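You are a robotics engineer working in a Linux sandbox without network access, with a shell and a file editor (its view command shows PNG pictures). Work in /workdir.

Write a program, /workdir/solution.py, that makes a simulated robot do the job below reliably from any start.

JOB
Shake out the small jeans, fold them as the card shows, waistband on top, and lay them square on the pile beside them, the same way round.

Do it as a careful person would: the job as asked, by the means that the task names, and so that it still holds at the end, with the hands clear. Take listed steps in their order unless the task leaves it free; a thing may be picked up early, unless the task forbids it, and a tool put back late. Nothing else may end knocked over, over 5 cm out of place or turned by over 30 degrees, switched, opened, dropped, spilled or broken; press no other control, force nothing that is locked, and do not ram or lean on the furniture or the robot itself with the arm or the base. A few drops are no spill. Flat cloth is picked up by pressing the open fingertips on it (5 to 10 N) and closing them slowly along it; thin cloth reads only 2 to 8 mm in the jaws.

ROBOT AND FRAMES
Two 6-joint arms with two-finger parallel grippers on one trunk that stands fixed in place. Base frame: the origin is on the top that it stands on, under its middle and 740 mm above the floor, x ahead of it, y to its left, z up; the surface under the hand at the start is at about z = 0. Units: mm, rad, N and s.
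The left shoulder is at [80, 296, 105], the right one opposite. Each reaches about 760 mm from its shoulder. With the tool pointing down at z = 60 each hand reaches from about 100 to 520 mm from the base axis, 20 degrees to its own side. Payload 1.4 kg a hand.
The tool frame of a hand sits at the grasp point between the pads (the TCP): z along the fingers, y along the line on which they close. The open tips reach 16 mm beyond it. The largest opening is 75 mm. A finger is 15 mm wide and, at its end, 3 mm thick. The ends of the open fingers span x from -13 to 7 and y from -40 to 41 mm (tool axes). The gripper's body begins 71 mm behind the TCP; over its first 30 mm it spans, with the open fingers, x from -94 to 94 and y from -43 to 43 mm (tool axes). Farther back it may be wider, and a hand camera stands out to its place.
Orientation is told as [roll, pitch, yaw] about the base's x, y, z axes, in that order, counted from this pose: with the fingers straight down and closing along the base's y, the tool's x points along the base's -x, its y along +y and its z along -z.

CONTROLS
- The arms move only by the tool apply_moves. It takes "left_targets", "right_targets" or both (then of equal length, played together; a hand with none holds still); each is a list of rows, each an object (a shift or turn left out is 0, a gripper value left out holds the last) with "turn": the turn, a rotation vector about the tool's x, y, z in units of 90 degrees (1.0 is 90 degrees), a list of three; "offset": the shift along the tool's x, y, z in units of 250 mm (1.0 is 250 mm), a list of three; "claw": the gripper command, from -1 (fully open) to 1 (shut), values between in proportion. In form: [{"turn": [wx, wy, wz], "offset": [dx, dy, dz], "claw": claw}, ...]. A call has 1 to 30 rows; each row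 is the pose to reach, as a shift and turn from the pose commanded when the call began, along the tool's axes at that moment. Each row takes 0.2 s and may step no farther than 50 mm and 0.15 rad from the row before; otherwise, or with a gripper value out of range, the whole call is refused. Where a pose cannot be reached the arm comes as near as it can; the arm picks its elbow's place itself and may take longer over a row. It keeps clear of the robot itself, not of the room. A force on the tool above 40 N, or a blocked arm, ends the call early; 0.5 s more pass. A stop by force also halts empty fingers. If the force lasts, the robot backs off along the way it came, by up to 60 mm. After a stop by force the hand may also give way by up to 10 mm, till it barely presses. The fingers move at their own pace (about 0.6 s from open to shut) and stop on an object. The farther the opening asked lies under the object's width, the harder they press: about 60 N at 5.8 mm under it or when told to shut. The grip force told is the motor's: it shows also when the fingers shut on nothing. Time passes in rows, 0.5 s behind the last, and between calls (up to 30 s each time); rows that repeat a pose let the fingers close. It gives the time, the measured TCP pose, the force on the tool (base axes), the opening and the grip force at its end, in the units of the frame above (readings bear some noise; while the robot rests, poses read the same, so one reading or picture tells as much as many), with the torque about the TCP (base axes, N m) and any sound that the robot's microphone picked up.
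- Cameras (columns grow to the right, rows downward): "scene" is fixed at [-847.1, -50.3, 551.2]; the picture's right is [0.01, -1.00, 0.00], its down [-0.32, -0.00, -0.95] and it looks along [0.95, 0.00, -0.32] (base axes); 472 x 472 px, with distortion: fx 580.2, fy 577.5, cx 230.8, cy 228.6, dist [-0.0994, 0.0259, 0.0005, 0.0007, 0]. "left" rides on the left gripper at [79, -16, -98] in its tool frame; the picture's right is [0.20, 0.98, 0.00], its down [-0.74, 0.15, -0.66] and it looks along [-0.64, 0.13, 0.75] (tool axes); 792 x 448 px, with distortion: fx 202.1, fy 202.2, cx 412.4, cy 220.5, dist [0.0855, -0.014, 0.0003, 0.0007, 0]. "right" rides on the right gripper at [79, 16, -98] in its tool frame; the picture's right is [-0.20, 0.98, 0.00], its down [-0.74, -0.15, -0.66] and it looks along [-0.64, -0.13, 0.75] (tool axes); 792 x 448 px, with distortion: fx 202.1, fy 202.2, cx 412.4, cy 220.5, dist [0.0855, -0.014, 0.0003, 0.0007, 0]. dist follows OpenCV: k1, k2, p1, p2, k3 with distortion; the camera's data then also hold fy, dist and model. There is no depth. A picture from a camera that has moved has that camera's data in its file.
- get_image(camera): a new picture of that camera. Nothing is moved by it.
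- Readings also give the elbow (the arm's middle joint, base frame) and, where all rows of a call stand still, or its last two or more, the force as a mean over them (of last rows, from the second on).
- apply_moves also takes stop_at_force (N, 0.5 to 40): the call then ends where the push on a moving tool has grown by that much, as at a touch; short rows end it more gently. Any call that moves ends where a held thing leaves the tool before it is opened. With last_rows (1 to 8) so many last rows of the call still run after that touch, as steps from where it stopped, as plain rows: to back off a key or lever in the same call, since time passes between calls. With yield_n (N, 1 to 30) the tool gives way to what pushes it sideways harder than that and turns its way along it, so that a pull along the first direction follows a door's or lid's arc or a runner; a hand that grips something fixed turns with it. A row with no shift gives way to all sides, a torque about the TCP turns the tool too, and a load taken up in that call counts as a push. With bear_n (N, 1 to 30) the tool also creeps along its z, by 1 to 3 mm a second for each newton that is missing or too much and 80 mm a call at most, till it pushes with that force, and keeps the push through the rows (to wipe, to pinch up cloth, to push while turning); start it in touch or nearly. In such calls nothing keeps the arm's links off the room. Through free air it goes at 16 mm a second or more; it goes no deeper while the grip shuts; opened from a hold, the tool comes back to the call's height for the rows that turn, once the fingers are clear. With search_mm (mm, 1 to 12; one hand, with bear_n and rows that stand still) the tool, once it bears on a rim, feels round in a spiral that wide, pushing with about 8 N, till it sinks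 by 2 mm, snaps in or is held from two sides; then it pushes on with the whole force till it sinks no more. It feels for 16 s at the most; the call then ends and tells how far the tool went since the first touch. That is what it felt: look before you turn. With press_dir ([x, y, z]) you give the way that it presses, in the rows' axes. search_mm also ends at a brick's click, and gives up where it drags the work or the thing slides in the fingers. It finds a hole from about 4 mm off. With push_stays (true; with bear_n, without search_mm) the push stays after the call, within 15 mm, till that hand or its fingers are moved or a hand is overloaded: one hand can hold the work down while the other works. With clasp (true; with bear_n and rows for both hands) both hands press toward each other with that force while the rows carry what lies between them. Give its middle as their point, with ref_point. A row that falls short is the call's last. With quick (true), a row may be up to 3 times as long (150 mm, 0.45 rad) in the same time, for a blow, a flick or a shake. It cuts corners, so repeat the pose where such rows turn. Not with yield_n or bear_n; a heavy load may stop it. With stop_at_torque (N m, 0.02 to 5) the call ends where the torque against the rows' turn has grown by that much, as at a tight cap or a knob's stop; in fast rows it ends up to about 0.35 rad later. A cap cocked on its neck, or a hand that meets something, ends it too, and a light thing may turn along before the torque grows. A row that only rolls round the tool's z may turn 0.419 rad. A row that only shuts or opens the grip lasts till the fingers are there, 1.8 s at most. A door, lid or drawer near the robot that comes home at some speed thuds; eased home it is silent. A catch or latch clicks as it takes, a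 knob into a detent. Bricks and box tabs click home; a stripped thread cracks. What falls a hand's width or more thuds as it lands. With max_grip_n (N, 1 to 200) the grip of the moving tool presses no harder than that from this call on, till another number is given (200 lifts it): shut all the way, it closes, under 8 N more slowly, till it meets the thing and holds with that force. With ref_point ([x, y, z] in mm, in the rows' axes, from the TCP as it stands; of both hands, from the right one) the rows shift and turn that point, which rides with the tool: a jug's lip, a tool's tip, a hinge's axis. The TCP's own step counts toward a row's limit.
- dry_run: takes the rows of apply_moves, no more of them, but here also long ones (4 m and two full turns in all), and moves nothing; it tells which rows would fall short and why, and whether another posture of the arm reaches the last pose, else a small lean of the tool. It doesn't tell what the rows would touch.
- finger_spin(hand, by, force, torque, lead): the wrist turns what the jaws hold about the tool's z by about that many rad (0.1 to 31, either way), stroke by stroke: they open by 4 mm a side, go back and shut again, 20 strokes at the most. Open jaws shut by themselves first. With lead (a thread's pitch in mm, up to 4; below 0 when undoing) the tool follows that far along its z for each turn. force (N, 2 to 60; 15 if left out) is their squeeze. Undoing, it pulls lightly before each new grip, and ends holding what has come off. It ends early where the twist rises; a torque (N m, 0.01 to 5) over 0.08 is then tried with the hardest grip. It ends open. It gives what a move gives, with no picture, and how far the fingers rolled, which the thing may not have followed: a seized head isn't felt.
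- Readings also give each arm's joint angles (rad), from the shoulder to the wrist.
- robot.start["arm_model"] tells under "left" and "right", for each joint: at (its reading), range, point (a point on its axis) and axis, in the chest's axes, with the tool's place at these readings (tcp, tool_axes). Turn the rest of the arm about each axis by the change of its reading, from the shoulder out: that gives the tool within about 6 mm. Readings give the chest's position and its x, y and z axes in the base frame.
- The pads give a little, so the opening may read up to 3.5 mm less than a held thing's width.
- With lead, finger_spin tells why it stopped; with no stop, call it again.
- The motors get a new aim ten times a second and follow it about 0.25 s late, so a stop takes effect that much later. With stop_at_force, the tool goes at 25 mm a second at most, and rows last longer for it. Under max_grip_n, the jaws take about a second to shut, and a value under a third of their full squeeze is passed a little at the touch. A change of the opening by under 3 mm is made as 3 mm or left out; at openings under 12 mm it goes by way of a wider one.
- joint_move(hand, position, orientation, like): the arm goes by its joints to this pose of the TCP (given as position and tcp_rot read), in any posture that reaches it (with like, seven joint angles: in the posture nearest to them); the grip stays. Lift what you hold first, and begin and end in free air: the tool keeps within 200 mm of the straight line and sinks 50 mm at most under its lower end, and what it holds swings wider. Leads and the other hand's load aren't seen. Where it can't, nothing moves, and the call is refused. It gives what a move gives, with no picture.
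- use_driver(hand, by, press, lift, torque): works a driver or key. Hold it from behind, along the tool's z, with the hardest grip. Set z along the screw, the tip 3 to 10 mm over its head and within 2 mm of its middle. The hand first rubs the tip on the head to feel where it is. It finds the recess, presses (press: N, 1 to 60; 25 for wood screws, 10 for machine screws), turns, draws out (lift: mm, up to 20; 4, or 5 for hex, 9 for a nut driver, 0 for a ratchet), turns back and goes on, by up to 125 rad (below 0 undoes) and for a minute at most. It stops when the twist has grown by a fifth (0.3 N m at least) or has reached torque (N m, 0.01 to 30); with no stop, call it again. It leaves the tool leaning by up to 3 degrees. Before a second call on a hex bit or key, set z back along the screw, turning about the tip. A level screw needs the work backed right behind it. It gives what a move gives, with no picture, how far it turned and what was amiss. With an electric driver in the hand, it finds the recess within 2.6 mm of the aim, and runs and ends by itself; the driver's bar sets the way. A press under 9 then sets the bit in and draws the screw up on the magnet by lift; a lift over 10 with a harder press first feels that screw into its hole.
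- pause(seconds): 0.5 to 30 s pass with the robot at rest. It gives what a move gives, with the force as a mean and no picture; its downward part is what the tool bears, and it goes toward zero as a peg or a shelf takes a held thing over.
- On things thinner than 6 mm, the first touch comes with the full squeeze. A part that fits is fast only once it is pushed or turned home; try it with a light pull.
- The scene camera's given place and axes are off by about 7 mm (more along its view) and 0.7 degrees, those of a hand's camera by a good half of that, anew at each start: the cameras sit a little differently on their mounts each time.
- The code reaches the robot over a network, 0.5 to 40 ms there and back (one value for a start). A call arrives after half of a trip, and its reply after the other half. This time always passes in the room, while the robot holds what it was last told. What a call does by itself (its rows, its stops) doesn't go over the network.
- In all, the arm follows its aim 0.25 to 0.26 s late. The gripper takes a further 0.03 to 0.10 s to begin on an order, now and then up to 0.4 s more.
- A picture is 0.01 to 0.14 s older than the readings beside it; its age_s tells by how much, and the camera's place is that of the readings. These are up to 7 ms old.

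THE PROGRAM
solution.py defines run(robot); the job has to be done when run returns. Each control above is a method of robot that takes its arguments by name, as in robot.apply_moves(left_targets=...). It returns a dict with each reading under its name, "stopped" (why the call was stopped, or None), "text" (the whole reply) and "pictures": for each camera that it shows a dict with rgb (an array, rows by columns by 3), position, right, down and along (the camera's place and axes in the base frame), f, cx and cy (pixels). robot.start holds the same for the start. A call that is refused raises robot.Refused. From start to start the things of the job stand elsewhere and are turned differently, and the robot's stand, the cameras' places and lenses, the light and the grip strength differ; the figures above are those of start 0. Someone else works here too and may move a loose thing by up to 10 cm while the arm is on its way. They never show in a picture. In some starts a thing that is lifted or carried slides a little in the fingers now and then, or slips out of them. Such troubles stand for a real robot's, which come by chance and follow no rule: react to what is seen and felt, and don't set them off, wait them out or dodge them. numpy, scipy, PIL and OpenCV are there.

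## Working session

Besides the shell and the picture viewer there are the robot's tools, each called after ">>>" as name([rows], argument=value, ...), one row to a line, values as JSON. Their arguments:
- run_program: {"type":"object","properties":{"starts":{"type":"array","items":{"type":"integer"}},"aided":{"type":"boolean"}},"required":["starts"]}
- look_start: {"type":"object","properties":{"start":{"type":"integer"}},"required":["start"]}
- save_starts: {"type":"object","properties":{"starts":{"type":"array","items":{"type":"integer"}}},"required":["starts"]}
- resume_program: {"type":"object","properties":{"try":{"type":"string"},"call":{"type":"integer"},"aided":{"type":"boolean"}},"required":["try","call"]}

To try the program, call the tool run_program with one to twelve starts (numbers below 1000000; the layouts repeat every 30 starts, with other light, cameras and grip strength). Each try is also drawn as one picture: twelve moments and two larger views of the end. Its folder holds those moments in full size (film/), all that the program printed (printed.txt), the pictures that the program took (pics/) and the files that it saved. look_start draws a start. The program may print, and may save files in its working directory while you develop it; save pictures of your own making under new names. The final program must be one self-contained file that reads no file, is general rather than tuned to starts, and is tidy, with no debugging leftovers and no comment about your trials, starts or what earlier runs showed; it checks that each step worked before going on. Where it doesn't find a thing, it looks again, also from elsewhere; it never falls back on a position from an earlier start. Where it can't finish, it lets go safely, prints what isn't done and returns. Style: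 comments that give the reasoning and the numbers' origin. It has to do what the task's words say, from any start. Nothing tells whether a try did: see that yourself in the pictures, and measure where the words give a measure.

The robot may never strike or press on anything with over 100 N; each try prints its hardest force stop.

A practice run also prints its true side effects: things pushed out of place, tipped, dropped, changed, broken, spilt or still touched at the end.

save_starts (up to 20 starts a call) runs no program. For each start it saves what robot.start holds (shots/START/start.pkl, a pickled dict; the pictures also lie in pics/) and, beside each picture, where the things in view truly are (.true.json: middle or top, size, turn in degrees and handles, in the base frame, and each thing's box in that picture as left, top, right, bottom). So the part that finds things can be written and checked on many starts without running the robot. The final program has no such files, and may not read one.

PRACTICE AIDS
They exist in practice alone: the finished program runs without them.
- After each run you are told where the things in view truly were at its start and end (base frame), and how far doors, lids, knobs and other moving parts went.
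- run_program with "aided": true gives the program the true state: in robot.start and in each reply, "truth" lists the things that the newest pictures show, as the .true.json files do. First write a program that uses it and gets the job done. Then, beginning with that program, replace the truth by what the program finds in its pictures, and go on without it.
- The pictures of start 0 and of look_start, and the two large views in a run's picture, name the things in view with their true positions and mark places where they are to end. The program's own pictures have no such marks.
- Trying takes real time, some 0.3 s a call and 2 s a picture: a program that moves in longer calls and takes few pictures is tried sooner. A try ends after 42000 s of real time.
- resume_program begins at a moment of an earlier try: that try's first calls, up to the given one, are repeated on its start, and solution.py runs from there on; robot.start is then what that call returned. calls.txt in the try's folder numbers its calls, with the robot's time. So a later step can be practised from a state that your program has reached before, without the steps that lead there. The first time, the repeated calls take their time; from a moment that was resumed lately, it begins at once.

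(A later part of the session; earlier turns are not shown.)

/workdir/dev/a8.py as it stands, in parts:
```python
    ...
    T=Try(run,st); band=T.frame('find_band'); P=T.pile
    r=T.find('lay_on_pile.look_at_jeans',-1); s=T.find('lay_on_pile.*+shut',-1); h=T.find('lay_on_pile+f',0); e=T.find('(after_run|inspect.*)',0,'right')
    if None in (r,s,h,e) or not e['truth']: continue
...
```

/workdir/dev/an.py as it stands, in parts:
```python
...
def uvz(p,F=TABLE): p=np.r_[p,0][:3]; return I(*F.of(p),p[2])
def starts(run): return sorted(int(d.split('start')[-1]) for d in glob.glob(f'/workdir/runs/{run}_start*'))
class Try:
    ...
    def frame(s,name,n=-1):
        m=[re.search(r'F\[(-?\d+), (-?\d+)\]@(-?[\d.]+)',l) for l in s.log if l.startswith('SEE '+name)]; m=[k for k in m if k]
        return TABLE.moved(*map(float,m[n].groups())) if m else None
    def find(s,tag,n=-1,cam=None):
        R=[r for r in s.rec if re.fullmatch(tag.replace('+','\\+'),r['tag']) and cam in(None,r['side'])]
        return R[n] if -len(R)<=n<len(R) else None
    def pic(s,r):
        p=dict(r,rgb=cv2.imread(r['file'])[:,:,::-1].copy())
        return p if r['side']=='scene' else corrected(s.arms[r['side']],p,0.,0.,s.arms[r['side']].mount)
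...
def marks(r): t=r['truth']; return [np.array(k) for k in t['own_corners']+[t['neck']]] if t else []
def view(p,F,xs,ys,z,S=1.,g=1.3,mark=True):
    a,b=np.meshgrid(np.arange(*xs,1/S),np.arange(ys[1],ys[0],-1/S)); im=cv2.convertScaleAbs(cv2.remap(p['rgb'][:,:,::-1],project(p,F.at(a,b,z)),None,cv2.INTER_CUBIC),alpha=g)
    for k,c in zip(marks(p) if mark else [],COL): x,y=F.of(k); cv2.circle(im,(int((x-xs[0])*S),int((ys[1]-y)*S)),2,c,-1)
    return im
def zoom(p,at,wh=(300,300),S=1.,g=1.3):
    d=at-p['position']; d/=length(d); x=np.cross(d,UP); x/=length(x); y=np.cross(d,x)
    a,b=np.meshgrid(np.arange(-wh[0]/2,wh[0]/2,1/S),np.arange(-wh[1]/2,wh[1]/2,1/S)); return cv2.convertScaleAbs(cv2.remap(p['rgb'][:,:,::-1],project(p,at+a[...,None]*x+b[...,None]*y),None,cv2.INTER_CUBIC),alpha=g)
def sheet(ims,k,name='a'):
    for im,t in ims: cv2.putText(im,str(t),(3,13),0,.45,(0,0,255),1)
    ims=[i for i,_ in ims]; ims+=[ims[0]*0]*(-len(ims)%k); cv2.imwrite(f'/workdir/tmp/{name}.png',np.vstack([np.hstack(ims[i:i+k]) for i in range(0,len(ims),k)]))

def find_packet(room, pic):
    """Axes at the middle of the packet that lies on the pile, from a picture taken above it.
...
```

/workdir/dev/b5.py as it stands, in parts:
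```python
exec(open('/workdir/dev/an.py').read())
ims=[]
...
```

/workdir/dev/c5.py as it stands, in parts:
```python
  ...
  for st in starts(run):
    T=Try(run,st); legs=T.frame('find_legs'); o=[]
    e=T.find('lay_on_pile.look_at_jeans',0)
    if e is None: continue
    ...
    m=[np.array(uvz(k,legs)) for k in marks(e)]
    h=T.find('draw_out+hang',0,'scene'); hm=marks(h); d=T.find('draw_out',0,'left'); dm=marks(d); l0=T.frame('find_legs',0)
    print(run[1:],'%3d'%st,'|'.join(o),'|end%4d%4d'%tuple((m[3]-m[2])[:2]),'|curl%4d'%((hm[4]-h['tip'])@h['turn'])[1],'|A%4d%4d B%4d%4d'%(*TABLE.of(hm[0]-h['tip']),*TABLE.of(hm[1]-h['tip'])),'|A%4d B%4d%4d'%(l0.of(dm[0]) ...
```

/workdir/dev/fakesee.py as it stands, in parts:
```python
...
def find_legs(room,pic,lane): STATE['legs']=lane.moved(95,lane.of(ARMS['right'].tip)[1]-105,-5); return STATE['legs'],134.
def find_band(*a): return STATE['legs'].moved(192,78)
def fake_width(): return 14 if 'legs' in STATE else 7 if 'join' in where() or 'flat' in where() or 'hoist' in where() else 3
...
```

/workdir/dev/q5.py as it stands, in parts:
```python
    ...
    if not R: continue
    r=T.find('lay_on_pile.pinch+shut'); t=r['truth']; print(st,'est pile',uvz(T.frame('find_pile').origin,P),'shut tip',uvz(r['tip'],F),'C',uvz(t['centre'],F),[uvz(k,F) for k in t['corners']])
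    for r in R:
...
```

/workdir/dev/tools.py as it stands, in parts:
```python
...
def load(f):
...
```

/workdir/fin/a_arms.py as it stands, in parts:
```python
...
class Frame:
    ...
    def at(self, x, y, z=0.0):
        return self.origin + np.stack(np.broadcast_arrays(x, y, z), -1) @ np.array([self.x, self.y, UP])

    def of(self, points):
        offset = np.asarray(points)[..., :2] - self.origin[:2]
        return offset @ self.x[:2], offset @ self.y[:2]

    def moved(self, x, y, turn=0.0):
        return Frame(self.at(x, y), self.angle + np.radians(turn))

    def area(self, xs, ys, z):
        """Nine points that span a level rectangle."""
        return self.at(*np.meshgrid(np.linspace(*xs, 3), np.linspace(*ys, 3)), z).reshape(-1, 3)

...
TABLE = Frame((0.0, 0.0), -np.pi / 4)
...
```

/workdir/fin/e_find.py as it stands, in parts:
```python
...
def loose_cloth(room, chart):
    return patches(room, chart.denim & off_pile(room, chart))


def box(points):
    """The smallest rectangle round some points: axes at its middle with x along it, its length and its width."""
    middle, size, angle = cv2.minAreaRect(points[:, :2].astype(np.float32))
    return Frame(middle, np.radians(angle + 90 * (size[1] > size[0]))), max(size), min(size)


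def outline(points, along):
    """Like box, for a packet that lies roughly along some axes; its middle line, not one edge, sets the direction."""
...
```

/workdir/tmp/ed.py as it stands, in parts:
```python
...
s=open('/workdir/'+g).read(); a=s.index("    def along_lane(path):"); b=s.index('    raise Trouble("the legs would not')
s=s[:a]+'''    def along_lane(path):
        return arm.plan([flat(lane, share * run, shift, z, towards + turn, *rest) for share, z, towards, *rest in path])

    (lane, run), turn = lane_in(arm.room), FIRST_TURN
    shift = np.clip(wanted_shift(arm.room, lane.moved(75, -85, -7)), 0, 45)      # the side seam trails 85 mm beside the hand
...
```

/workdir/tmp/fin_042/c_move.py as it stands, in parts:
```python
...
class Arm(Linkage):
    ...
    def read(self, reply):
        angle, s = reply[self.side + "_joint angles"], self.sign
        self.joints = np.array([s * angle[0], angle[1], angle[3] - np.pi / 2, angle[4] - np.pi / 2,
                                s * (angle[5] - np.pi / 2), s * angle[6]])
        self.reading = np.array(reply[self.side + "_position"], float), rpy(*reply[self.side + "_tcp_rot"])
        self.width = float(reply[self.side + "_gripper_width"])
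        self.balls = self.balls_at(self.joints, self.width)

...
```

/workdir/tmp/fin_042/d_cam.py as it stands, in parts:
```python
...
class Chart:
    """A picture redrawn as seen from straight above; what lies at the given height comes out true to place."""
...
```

```bash
cd /workdir; cat > dev/c7.py <<'E'
# packet width in the fold state against the offset of the halves
exec(open('/workdir/dev/an.py').read())
D=[]
for run in sys.argv[1:]:
  for st in starts(run):
    T=Try(run,st); e=T.find('lay_on_pile.look_at_jeans',0); legs=T.frame('find_legs'); band=T.frame('find_band',0); h=T.find('hoist+f',-1,'left')
    ch=Chart(T.pic(e),14.); pts=max(loose_cloth(T.room,ch),key=len); pts=pts[band.of(pts)[0]>0]
    f,l,w=outline(pts,band); _,l2,w2=box(pts)
    m=[np.array(uvz(k,legs)) for k in marks(e)]
    D.append([int(run),st,((marks(h)[3]-marks(h)[2])@h['turn'])[2],(m[3]-m[2])[1],l,w,l2,w2,100*area(pts)/l2/w2])
D=np.array(D); D=D[D[:,2].argsort()]
for i in range(0,len(D),2): print('   ||'.join(''.join('%4d'%k for k in d) for d in D[i:i+2]))
print(D.mean(0),D.std(0),np.polyfit(D[:,2],D[:,7],2).tolist())
E
python dev/c7.py 040 041 042 043; cat dev/b5.py
```

```text
  40 287 -18 -29 231 181 234 183  83   ||  42 165 -13 -14 230 166 233 170  94
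  43 589 -11 -25 234 170 235 177  87   ||  43  48 -11 -24 238 167 243 172  84
  42  86  -9 -14 217 175 219 178  89   ||  40  34  -6 -12 232 175 235 179  90
  41 165  -2 -29 211 194 213 198  88   ||  40 358   0  -2 231 162 232 166  93
  41 259   0  -7 233 163 236 166  95   ||  42 119   1  -8 239 161 243 164  93
  40 159   1 -13 242 159 244 158  84   ||  41 221   2  -8 233 171 235 176  90
  43 548   2  -8 233 170 235 173  92   ||  43 718   3  -4 241 165 243 168  94
  41 147   3  -3 226 156 228 161  94   ||  40 188   4  -7 233 171 237 174  93
  42 250   4  -5 223 172 224 176  93   ||  41  86   5  -2 224 178 227 183  91
  43 619   5   7 233 173 235 178  92   ||  41 381   7   0 224 161 226 163  95
  40 250   8  -4 228 180 231 185  89   ||  43 294   8  -6 227 160 228 163  91
  40  97   9   2 228 164 231 167  95   ||  42 126   9   5 222 172 224 177  90
  42 200   9   0 225 165 227 168  95   ||  42 147  10   1 217 160 219 165  92
  42 294  11   3 229 183 233 182  87   ||  40  61  12   0 226 169 228 173  93
  43 445  12   2 237 167 239 170  94   ||  42 159  13  19 224 166 227 171  74
  42 287  13   1 220 160 221 163  92   ||  40 126  13   5 224 165 226 169  90
  40  85  14  -4 225 169 227 173  93   ||  43 560  14   7 241 166 242 169  93
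  42  48  14  -2 231 173 234 175  92   ||  42 221  14   9 224 163 228 165  91
  40 223  17  15 230 176 232 181  92   ||  43  86  17   8 211 161 212 164  95
  43 621  17   4 246 163 249 167  90   ||  43 479  18   7 229 164 231 167  93
  41  48  18  -4 225 170 227 177  85   ||  41 119  19  21 229 172 234 173  88
  41 200  21   8 220 185 222 193  87   ||  41 330  21   7 231 161 234 163  95
  41 312  23   8 224 171 233 172  85   ||  40 316  24  14 239 168 242 170  88
  43 534  25  12 226 167 228 172  89   ||  41 294  29  18 245 164 247 168  92
[ 41.5 258.1   8.6  -1.1 229.4 169.1 232.  172.7  91. ] [  1.1 175.4  10.6  11.4   7.8   7.5   8.    7.9   4. ] [0.007992607283889352, -0.21863665813806007, 173.0820614838421]
exec(open('/workdir/dev/an.py').read())
ims=[]
for run in sys.argv[1:]:
  for st in starts(run):
    T=Try(run,st); P=T.pile; e=T.find('(after_run|inspect.*)',-1,'right')
    if e is None or not e['truth']: continue
    b=T.pic(e); b['cast']=Chart(T.pic(T.rec[1]),0.).cast; got=find_packet(T.room,b)
    print(run,'%3d'%st,'pose',I(*P.of(got.origin),np.degrees(got.angle-P.angle)),'com',uvz(e['truth']['centre'],P),'pile seen',I(*P.of(T.frame('find_pile').origin),np.degrees(T.frame('find_pile').angle-P.angle)))
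    x,y=P.of(got.area((-118,118),(-80,80),0)); im=view(b,P.moved(0,0,180),(-150,150),(-125,125),105,.85); h=cv2.convexHull(np.c_[(150-x)*.85,(125+y)*.85].astype(np.int32)); cv2.polylines(im,[h],True,(0,0,255),1); ims.append((im,'%s/%d'%(run,st)))
b=T.pic(T.find('lay_on_pile.look_at_pile',0)); im=view(b,P.moved(0,0,180),(-150,150),(-125,125),69,.85); cv2.rectangle(im,I(32*.85,45*.85),I(268*.85,205*.85),(0,0,255),1); ims.append((im,'pile'))
sheet(ims,6)
```

```bash
cd /workdir; cat > dev/c8.py <<'E'
exec(open('/workdir/dev/an.py').read())
ims=[]
for a in sys.argv[1:]:
    T=Try(*a.split('/'))
    for tag,n in (('hoist+f',-1),('draw_out+hang',0)):
        r=T.find(tag,n,'left'); ims.append((zoom(T.pic(r),r['tip']*[1,1,0]+TABLE.at(10,20,335),(300,700),.55,1.7),a))
    r=T.find('draw_out',0,'left'); ims.append((np.ascontiguousarray(np.rot90(view(T.pic(r),TABLE,(0,700),(0,300),6,.55))),''))
ims=[(cv2.resize(i,(165,385)),t) for i,t in ims]
sheet(ims,9)
E
python dev/c8.py 040/159 041/200 043/621 042/200 043/445 040/97
```

```text
(no output)
```

View /workdir/tmp/a.png

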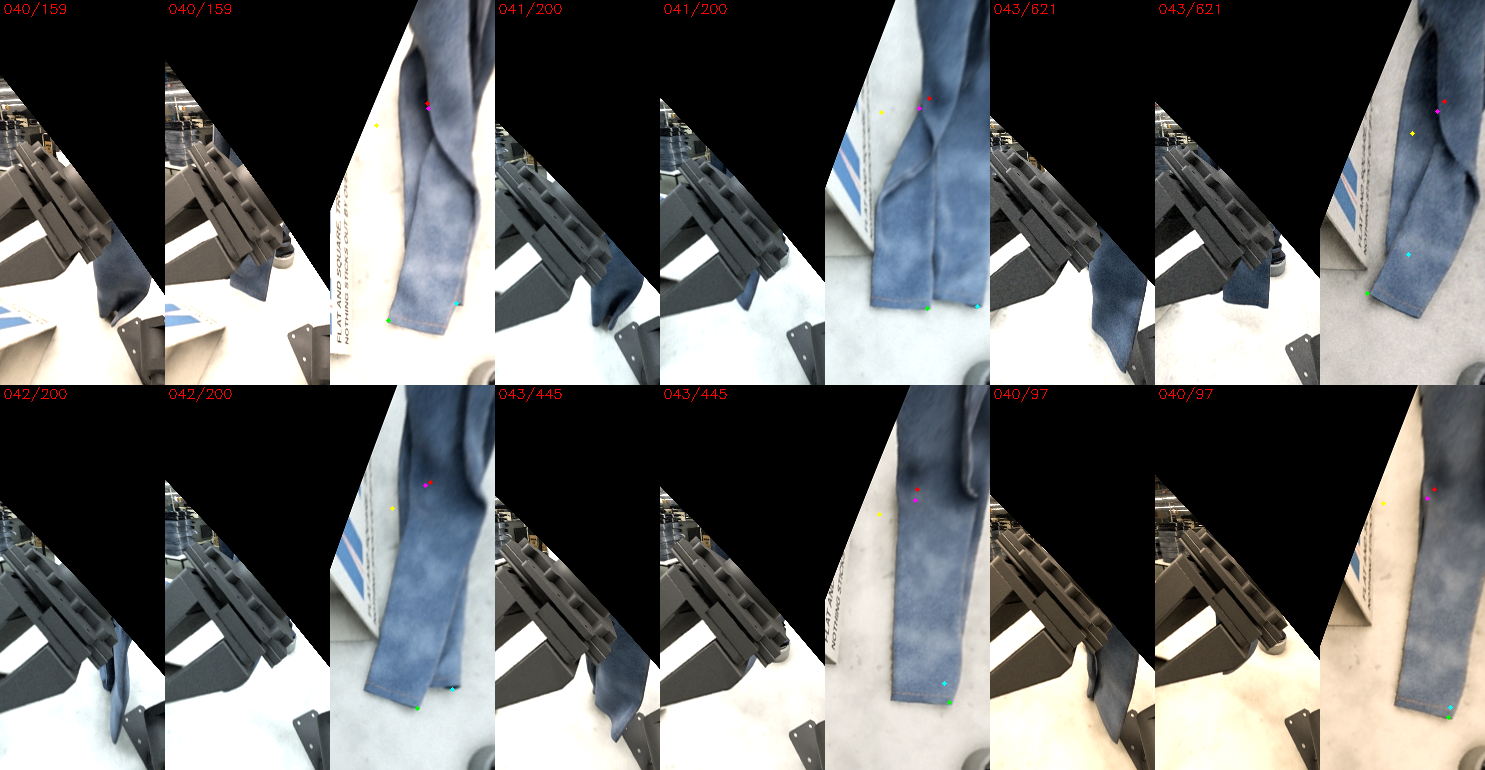

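```bash
cd /workdir; grep "^PIC" runs/043_start589/log.txt | tail -12 | cut -c1-170; cat > dev/c9.py <<'E'
# landing error regression
exec(open('/workdir/dev/an.py').read())
D=[]
for run in sys.argv[1:]:
  for st in starts(run):
    T=Try(run,st); P=T.pile; e=T.find('inspect',0,'right'); f=T.find('lay_on_pile.look_at_jeans',-1); s=T.find('lay_on_pile.pinch+shut',-1)
    if e is None or (run=='040' and st//30%2==0): continue
    b=T.pic(e); b['cast']=Chart(T.pic(T.rec[1]),0.).cast; got=find_packet(T.room,b); band=T.frame('find_band'); legs=T.frame('find_legs'); seen=T.frame('find_pile')
    spot=band.moved(35,0,180); m=marks(f)
    ch=Chart(T.pic(f),20.); pts=max(loose_cloth(T.room,ch),key=len); x,y=spot.of(pts)
    ac=np.arange(-55,56,10); al=np.arange(-170,10,10)
    fold=-np.degrees(np.polyfit(ac,[x[abs(y-k)<3].min() for k in ac],1)[0]); fly=np.degrees(np.polyfit(al,[y[abs(x-k)<3].min() for k in al],1)[0]); seam=np.degrees(np.polyfit(al,[y[abs(x-k)<3].max() for k in al],1)[0])
    h=T.find('lay_on_pile+f',0); l=T.find('lay_on_pile+f',1)
    lean=np.degrees(np.arcsin(s['turn'][2,0])); lean2=np.degrees(np.arcsin(h['turn'][2,0]))
    D.append(np.r_[int(run),st,P.of(got.origin),np.degrees(got.angle-P.angle),P.of(e['truth']['centre']),P.of(seen.origin),np.degrees(seen.angle-P.angle),spot.of(f['truth']['centre'])[1]-spot.of(s['tip'])[1],spot.of(s['tip']),fold,fly,seam,np.degrees(legs.angle-band.angle+np.pi)%360-180,lean,lean2,s['width'],P.of(l['tip']),-x.min(),spot.of(m[4])[1]])
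D=np.array(D); D=D[D[:,4].argsort()]; np.save('/workdir/tmp/land.npy',D)
N='run st x y yaw cx cy sx sy sa dcom tx ty fold fly seam legs lean lea2 w ex ey len neck'.split()
print(''.join('%5s'%n for n in N))
for d in D: print(''.join('%5.0f'%k for k in d))
for n,v in (('mean',D.mean(0)),('sd',D.std(0))): print('%10s'%n+''.join('%5.0f'%k if abs(k)>20 else '%5.1f'%k for k in v[2:]))
for i in (2,3,4): print('%10s'%N[i]+''.join('%5.1f'%k for k in np.corrcoef(D.T)[i,2:]))
E
python dev/c9.py 040 041 042 043; python dev/b5.py 043 >/dev/null
```

```text
PIC 44 draw_out left tip [521, 157, 197] w 4.4 [[105, 86, 8], [126, 92, 5], [505, 126, 251], [496, 112, 253], [444, 182, 199]] top 263.0
PIC 45 fold_waist_back+f left tip [381, 161, 99] w 4.4 [[104, 91, 8], [125, 97, 5], [325, 134, 118], [322, 120, 114], [337, 183, 35]] top 124.0
PIC 46 fold_waist_back+f left tip [348, 123, 26] w 4.4 [[102, 92, 8], [124, 97, 5], [293, 98, 49], [292, 83, 50], [297, 185, 17]] top 67.0
PIC 47 fold_waist_back+free left tip [365, 63, 141] w 25.6 [[103, 93, 8], [124, 98, 5], [283, 93, 20], [288, 67, 17], [294, 185, 14]] top 42.0
PIC 48 lay_on_pile.look_at_pile right tip [730, 28, 351] w 13.6 [[102, 92, 8], [124, 98, 5], [284, 93, 20], [288, 67, 17], [294, 185, 14]] top 42.0
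PIC 49 lay_on_pile.look_at_jeans right tip [240, 219, 302] w 13.6 [[102, 92, 8], [124, 98, 5], [284, 93, 20], [288, 67, 17], [294, 185, 14]] top 42.0
PIC 50 lay_on_pile.pinch right tip [287, 121, 100] w 13.6 [[102, 92, 8], [124, 98, 5], [284, 93, 20], [288, 67, 17], [294, 185, 14]] top 42.0
PIC 51 lay_on_pile.pinch+shut right tip [300, 119, 17] w 10.8 [[144, 100, 9], [165, 104, 5], [295, 86, 29], [293, 66, 21], [291, 173, 33]] top 53.0
PIC 52 lay_on_pile+f left tip [679, -84, 307] w 10.4 [[647, -53, 151], [652, -65, 166], [648, -84, 316], [630, -94, 296], [723, -42, 315]] top 333.0
PIC 53 lay_on_pile+f left tip [682, 116, 106] w 10.0 [[644, -15, 79], [649, -18, 81], [650, 118, 111], [633, 100, 108], [732, 139, 87]] top 124.0
PIC 54 lay_on_pile+free left tip [632, 169, 198] w 42.0 [[644, -15, 78], [650, -19, 81], [655, 124, 114], [632, 102, 105], [740, 139, 90]] top 121.0
PIC 55 inspect right tip [733, 28, 347] w 14.0 [[644, -15, 78], [650, -19, 81], [655, 124, 106], [631, 103, 102], [740, 138, 91]] top 118.0
  run   st    x    y  yaw   cx   cy   sx   sy   sa dcom   tx   ty fold  fly seam legs lean lea2    w   ex   ey  len neck
   42   48    8    3   -5   16    9   -1   -5   -1    4   18   -5    2    2   -3    0  -40  -40   11  104    0  194  -58
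   40  287  -12    1   -5    3   -3   -7    0    0  -13   22    1   -5    4   -7   -4  -38  -39   12  100    5  199  -75
   42  294   -3    5   -5    6    4   -1   -1    0    2   20   -3   -2    7   -7   -3  -39  -41   12  103    7  192  -52
   43   48    2    4   -3   11   14   -2   -4    0    1   19   -6   -6   -3    4   -7  -40  -40   10  114    3  207  -81
   42  159   -4    4   -3    4    4   -2   -2    0   13   21   -3    8   -9    4   -3  -39  -40   11  105    5  192  -85
   42  165   -5    2   -2    1    4   -2   -4    0    6   23   -6    1   -0    0    6  -40  -40   11  100    3  192  -76
   41   86  -15    8   -2   -6   12   -6    3    0    7   21   -2    4    0    2    4  -39  -40   12   97   11  189  -83
   42  119    4    3   -2   16   -1   -2    0   -2    2   20    0   -0    2   -3    2  -39  -41   11  114    5  203  -73
   43   86  -14    5   -2  -11    6   -6    0    0    6   22   -5   -2   -2    3   -4  -40  -39   11   93    8  174  -80
   41  200    3   -0   -2    6   -1   -4   -2    0   -5   21   -0   -2    2   -6    2  -39  -43   11  100    6  183  -75
   41  147   -0    6   -1   11   -4   -3    0    0   -5   17    0   -1    0   -0    3  -38  -40   12   98    7  187  -81
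   40   97   -6    4   -1    3    6   -3    0    0    6   22   -1    2    1   -1    4  -38  -41   11  101    5  190  -81
   40  223    5   -4   -1   12   -4   -2   -1    0   12   22   -0    2    1   -1    3  -38  -42   10  104    6  191  -79
   41  119    1   -0   -1    8    3   -4    1    0    5   21    1    1    2   -3    0  -39  -41   12  102    9  191  -26
   41  312   -9    1   -0    1   -4   -5   -1    0    3   19   -2   -3   -1   -2    0  -39  -43   11   99    8  191  -84
   42  250  -10    1   -0   -4    1   -2   -2    0   -1   22   -0    1    3   -3    2  -39  -40   11  100    4  186  -84
   41  259   -6   -0    0    4    2   -3    1    0    9   20   -1    2   -0    0    5  -39  -40   11  105    8  198  -75
   43  534   -4    5    0    4    0   -1   -1    0   -8   24   -0   -1    4   -4   -3  -39  -40   12  101    7  190  -65
   43  294   -4    2    0    6   -2   -2   -1    0   -2   22   -1    2    4   -4   -1  -39  -41   11  102    7  192  -75
   43  718    8    1    0   18   -1   -0   -1    0    4   18   -3    2    2   -1    2  -39  -40   12  109    6  205  -74
   41   48   -2    1    0    4   10   -1   -4    0    1   24   -6    1    4   -3    3  -40  -40   11  105    4  191  -75
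   42  147   -0   -0    1    4   -3   -4   -2    0    6   22   -2    3    1   -1    1  -39  -40   12   96    4  181  -77
   41  330    4    0    1    6    1    1   -2    0    5   21   -5   -0   -0    1   -3  -35  -38   10  104    6  193  -83
   43  619    5    2    1   10   -1   -2   -1    0   11   20   -8   -1    3   -4    1  -41  -40   13  104    6  194  -77
   40  159   -3   -7    2   11   -5   -2   -2    0    6   23   -1   -3   -2    3    4  -39  -41   10  110    5  208  -77
   42  126   -1    2    2    5   -2   -2   -1   -1    6   23   -3    2    4   -4    0  -39  -41   11  102    3  184  -69
   41  165    0   -5    2    5    1   -2   -3    0  -11   23   -1   -1    6   -2   -1  -39  -39   10   94    7  175  -59
   43  560   -8   -2    2    2   -5   -2   -5   -2    3   22    0    1    1   -0    3  -38  -45   11  109   -1  204  -77
   41  381  -11    0    2   -1   -0   -4    0    0    9   20   -2    1   -1    0    6  -39  -41   11   99    7  187  -80
   40  358   -1   -1    2    6    2   -2   -2    0   15   20   -5    2   -0   -1    6  -40  -40   10  108    6  199  -76
   42   86   -7   -9    3   -5   -4   -6    0   -2    8   22   -4   -1    0    2   -1  -40  -40   12   95    6  179  -49
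   42  200   -3    1    3    3   -6   -3   -3    0    5   22    1    1    0   -1    0  -38  -44   11  101    4  189  -74
   43  445   -2   -5    4    5   -2   -3   -3    0   11   24   -4    2    0   -0    4  -40  -40   11  107    4  199  -76
   41  294    4   -3    4   14   -4   -1   -1    0    3   16   -2   -0    2   -1   -1  -39  -41   11  110    6  212  -71
   40   34    3  -10    4   10   -7   -3   -2    0    3   22   -4    3    3   -2    2  -40  -41   12  104    5  195  -83
   43  479    2   -5    4    8   -7   -2   -3   -1    7   17   -2    1    2   -2    4  -39  -40   11  103    2  191  -70
   42  287  -13    4    5   -4   -1   -5   -1    0    4   20    2    2    2   -2    2  -38  -40   11   94    6  184  -67
   42  221    5   -1    5    9   -5   -2   -3    0    7   21   -1    3    1   -1    1  -39  -40   12  100    3  186  -68
   43  548  -15    3    6   -4   -6   -9    1    0    3   20    1    2    3   -3    4  -38  -42   11   98    6  197  -71
   41  221    3  -12    6   15   -8   -2   -3    0    3   18    2    3    3   -3    2  -38  -41   12  106    4  196  -72
   43  589    5   -5    7   11   -5   -3    0    0    1   22   -1    2    4   -4    5  -39  -40   11  107    8  197  -64
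      mean -2.3 -0.0  0.8  5.4 -0.3 -3.0 -1.1 -0.2  3.7   21 -1.9  0.7  1.3 -1.5  1.2  -39  -41 11.2  103  5.4  192  -73
        sd  6.3  4.4  3.0  6.4  5.2  1.9  1.7  0.6  5.9  1.9  2.3  2.5  2.7  2.6  3.0  0.9  1.2  0.7  5.0  2.3  8.3 11.1
         x  1.0 -0.3  0.1  0.9 -0.1  0.7 -0.4 -0.1  0.1 -0.3 -0.2  0.1  0.1 -0.1 -0.1  0.0  0.1 -0.1  0.5 -0.3  0.3  0.2
         y -0.3  1.0 -0.6 -0.3  0.6 -0.1  0.3  0.2 -0.1 -0.0 -0.1 -0.1 -0.1 -0.0 -0.2 -0.1  0.1  0.2 -0.2  0.2 -0.2 -0.1
       yaw  0.1 -0.6  1.0  0.0 -0.7 -0.1 -0.0  0.0  0.2 -0.0  0.2  0.3  0.2 -0.0  0.4  0.2 -0.2 -0.0 -0.0 -0.1  0.0  0.0
```

View /workdir/tmp/a.png

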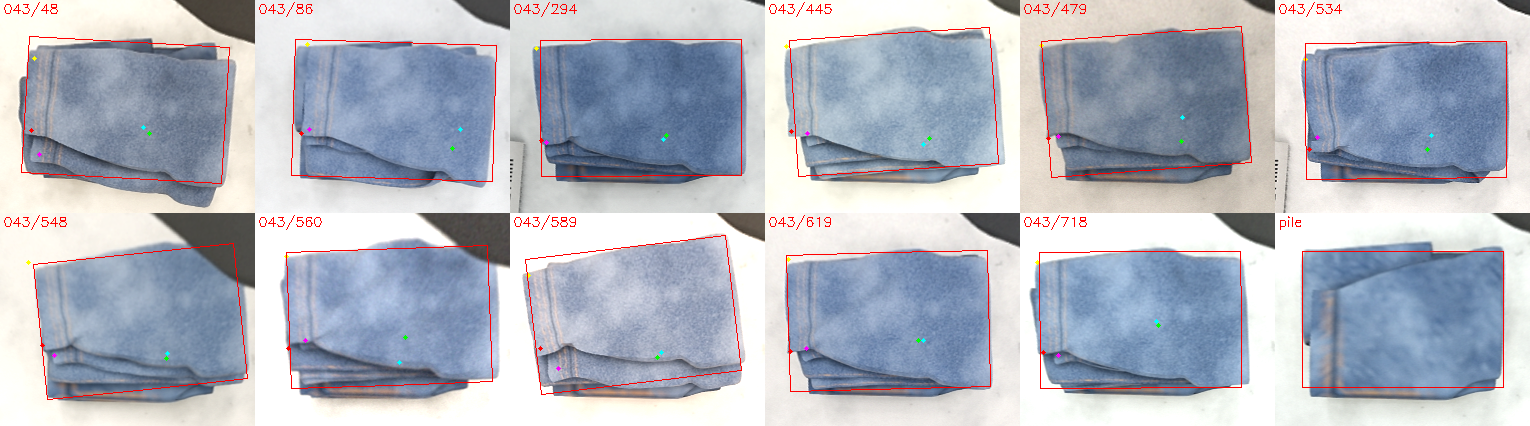

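```bash
cd /workdir; cat > dev/c10.py <<'E'
exec(open('/workdir/dev/an.py').read())
import itertools
D=np.load('/workdir/tmp/land.npy'); N='run st x y yaw cx cy sx sy sa dcom tx ty fold fly seam legs lean lea2 w ex ey len neck'.split()
X=[]
for d in D:
    T=Try('%03d'%d[0],int(d[1])); P=T.pile; h=T.find('lay_on_pile+f',0); l=T.find('lay_on_pile+f',1); fr=T.find('lay_on_pile+free',-1); e=T.find('inspect',0,'right'); s=T.find('lay_on_pile.pinch+shut',-1); f=T.find('lay_on_pile.look_at_jeans',-1)
    spot=T.frame('find_band').moved(35,0,180)
    ba=lambda r,F:(lambda v:-np.degrees(np.arctan2(v@F.x,-v@F.y)))(marks(r)[4]-np.mean(marks(r)[2:4],0))*-1
    bm=lambda r:(marks(r)[4]+np.mean(marks(r)[2:4],0))/2
    X.append([P.of(h['tip'])[1],P.of(h['truth']['centre'])[1],P.of(np.mean(marks(h)[:2],0))[1],ba(f,spot),ba(s,spot),ba(h,P),ba(l,P),ba(e,P),*P.of(bm(l)),*P.of(bm(fr)),*P.of(bm(e)),P.of(l['truth']['centre'])[1],P.of(fr['truth']['centre'])[1],np.degrees(spot.angle-TABLE.angle)%360,P.of(bm(e))[0]-(d[22]+35)/2,spot.of(s['truth']['centre'])[1]-spot.of(f['truth']['centre'])[1],T.arms['right'].bias[3]*57,T.arms['right'].bias[4]*57,T.arms['right'].bias[5]*57])
N+='hty hcy hhem ba0 bas bah bal bae blx bly bfx bfy bex bey lcy fcy ang mid dcs b3 b4 b5'.split(); D=np.c_[D,X]
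C=np.corrcoef(D.T)
for i,n in enumerate(N[2:],2): print('%5s %6.1f %5.1f | yaw %5.2f cy %5.2f mid %5.2f'%(n,D[:,i].mean(),D[:,i].std(),C[4,i],C[6,i],C[N.index('mid'),i]),end='\n' if i%2 else '     ')
def best(t,F,k):
    y=D[:,N.index(t)]; R=[]
    for c in itertools.combinations(F,k):
        A=np.c_[D[:,[N.index(n) for n in c]],np.ones(len(D))]; w=np.linalg.lstsq(A,y,rcond=None)[0]; R.append((round((y-A@w).std(),2),c,np.round(w,2).tolist()))
    print(t,round(y.std(),2),sorted(R)[:2])
F='sx sy sa tx ty fold fly seam legs lea2 w len neck hty ang ba0'.split()
for t in('yaw','cy','mid'):
    for k in (1,2,3): best(t,F,k)
best('yaw',F+['hcy','hhem','bah','dcom'],2); best('cy',F+['hcy','hhem','bah','dcom'],2)
E
python dev/c10.py
```

```text
    x   -2.3   6.3 | yaw  0.07 cy -0.14 mid  0.55         y   -0.0   4.4 | yaw -0.58 cy  0.60 mid -0.47
  yaw    0.8   3.0 | yaw  1.00 cy -0.65 mid  0.52        cx    5.4   6.4 | yaw  0.01 cy -0.18 mid  0.43
   cy   -0.3   5.2 | yaw -0.65 cy  1.00 mid -0.55        sx   -3.0   1.9 | yaw -0.07 cy  0.09 mid  0.33
   sy   -1.1   1.7 | yaw -0.04 cy  0.02 mid -0.08        sa   -0.2   0.6 | yaw  0.01 cy  0.15 mid  0.06
 dcom    3.7   5.9 | yaw  0.20 cy  0.06 mid  0.03        tx   20.9   1.9 | yaw -0.04 cy  0.11 mid  0.02
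   ty   -1.9   2.3 | yaw  0.22 cy -0.47 mid  0.13      fold    0.7   2.5 | yaw  0.33 cy -0.09 mid  0.21
  fly    1.3   2.7 | yaw  0.18 cy -0.24 mid  0.23      seam   -1.5   2.6 | yaw -0.00 cy  0.28 mid -0.17
 legs    1.2   3.0 | yaw  0.41 cy -0.24 mid  0.24      lean  -38.9   0.9 | yaw  0.17 cy -0.32 mid  0.25
 lea2  -40.7   1.2 | yaw -0.19 cy  0.39 mid  0.00         w   11.2   0.7 | yaw -0.02 cy -0.12 mid -0.01
   ex  102.7   5.0 | yaw -0.00 cy -0.00 mid  0.12        ey    5.4   2.3 | yaw -0.06 cy  0.12 mid -0.07
  len  192.4   8.3 | yaw  0.03 cy -0.06 mid -0.06      neck  -72.6  11.1 | yaw  0.03 cy -0.02 mid -0.12
  hty    8.2   3.1 | yaw  0.17 cy -0.18 mid  0.07       hcy    4.2   4.1 | yaw -0.33 cy  0.55 mid -0.27
 hhem   35.1  13.7 | yaw  0.17 cy  0.19 mid -0.04       ba0   -1.0   7.9 | yaw  0.55 cy -0.31 mid  0.33
  bas    4.5   8.6 | yaw  0.58 cy -0.29 mid  0.35       bah   15.8   7.5 | yaw  0.55 cy -0.16 mid  0.07
  bal    4.8  10.0 | yaw  0.69 cy -0.41 mid  0.48       bae    2.7   8.7 | yaw  0.66 cy -0.39 mid  0.45
  blx  110.9   8.0 | yaw  0.41 cy -0.49 mid  0.82       bly  -12.8   7.5 | yaw  0.36 cy  0.08 mid  0.04
  bfx  111.1   8.4 | yaw  0.45 cy -0.51 mid  0.86       bfy  -16.1   7.4 | yaw  0.27 cy  0.12 mid  0.03
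  bex  109.7   8.4 | yaw  0.49 cy -0.52 mid  0.87       bey  -16.2   7.7 | yaw  0.19 cy  0.14 mid  0.06
  lcy   -0.4   5.2 | yaw -0.65 cy  0.98 mid -0.58       fcy   -0.8   5.2 | yaw -0.63 cy  0.99 mid -0.55
  ang  169.9   4.5 | yaw -0.41 cy  0.27 mid -0.44       mid   -4.0   7.6 | yaw  0.52 cy -0.55 mid  1.00
  dcs   -1.5   2.6 | yaw -0.43 cy  0.12 mid -0.23        b3    0.7   2.0 | yaw -0.27 cy  0.52 mid -0.47
   b4   -0.1   1.3 | yaw  0.17 cy -0.20 mid -0.02        b5    0.3   2.1 | yaw -0.12 cy  0.18 mid -0.28
yaw 2.97 [(np.float64(2.48), ('ba0',), [0.21, 1.0]), (np.float64(2.7), ('ang',), [-0.28, 47.61])]
yaw 2.97 [(np.float64(2.26), ('neck', 'ba0'), [0.11, 0.28, 8.74]), (np.float64(2.34), ('fold', 'ba0'), [0.34, 0.2, 0.76])]
yaw 2.97 [(np.float64(2.08), ('fold', 'neck', 'ba0'), [0.37, 0.11, 0.27, 8.85]), (np.float64(2.16), ('neck', 'ang', 'ba0'), [0.11, -0.16, 0.24, 35.86])]
cy 5.16 [(np.float64(4.55), ('ty',), [-1.04, -2.3]), (np.float64(4.75), ('lea2',), [1.62, 65.63])]
cy 5.16 [(np.float64(4.34), ('ty', 'ba0'), [-0.99, -0.17, -2.36]), (np.float64(4.41), ('ty', 'ang'), [-0.98, 0.25, -44.24])]
cy 5.16 [(np.float64(4.22), ('ty', 'lea2', 'ba0'), [-0.79, 0.9, -0.16, 34.79]), (np.float64(4.27), ('ty', 'seam', 'ba0'), [-0.88, 0.33, -0.18, -1.65])]
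mid 7.59 [(np.float64(6.8), ('ang',), [-0.75, 124.0]), (np.float64(7.17), ('ba0',), [0.32, -3.7])]
mid 7.59 [(np.float64(6.48), ('sx', 'ang'), [1.08, -0.7, 117.39]), (np.float64(6.66), ('sx', 'ba0'), [1.37, 0.34, 0.49])]
mid 7.59 [(np.float64(6.27), ('sx', 'len', 'ba0'), [1.79, -0.3, 0.44, 60.13]), (np.float64(6.28), ('sx', 'ang', 'ba0'), [1.18, -0.54, 0.22, 91.96])]
yaw 2.97 [(np.float64(2.2), ('ang', 'bah'), [-0.25, 0.21, 40.34]), (np.float64(2.26), ('neck', 'ba0'), [0.11, 0.28, 8.74])]
cy 5.16 [(np.float64(3.8), ('hty', 'hcy'), [-0.68, 0.86, 1.62]), (np.float64(4.0), ('ty', 'hcy'), [-0.72, 0.56, -4.02])]
```

```bash
cd /workdir; for s in 294 445 479 534 560 619 718 86; do echo -n "$s: "; grep "^PIC.*\(fold_waist_back+free\|lay_on_pile+free\|inspect\)" runs/043_start$s/log.txt | awk '{printf "%s ",$NF}'; echo; done; ls runs/043_start479/film; python - <<'E'
import cv2,glob,numpy as np
for s in (479,):
    for f in sorted(glob.glob(f'/workdir/runs/043_start{s}/film/*'))[-3:]: print(f,cv2.imread(f).shape)
E
```

```text
294: 58.0 129.0 122.0 
445: 42.0 122.0 119.0 
479: 41.0 128.0 121.0 
534: 50.0 130.0 122.0 
560: 43.0 126.0 121.0 
619: 40.0 127.0 121.0 
718: 45.0 44.0 122.0 118.0 
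86: 48.0 126.0 120.0 
00_0s.png
01_18s.png
02_38s.png
03_56s.png
04_76s.png
05_90s.png
06_104s.png
07_123s.png
08_139s.png
09_166s.png
10_186s.png
11_211s.png
/workdir/runs/043_start479/film/09_166s.png (400, 640, 3)
/workdir/runs/043_start479/film/10_186s.png (400, 640, 3)
/workdir/runs/043_start479/film/11_211s.png (400, 640, 3)
```

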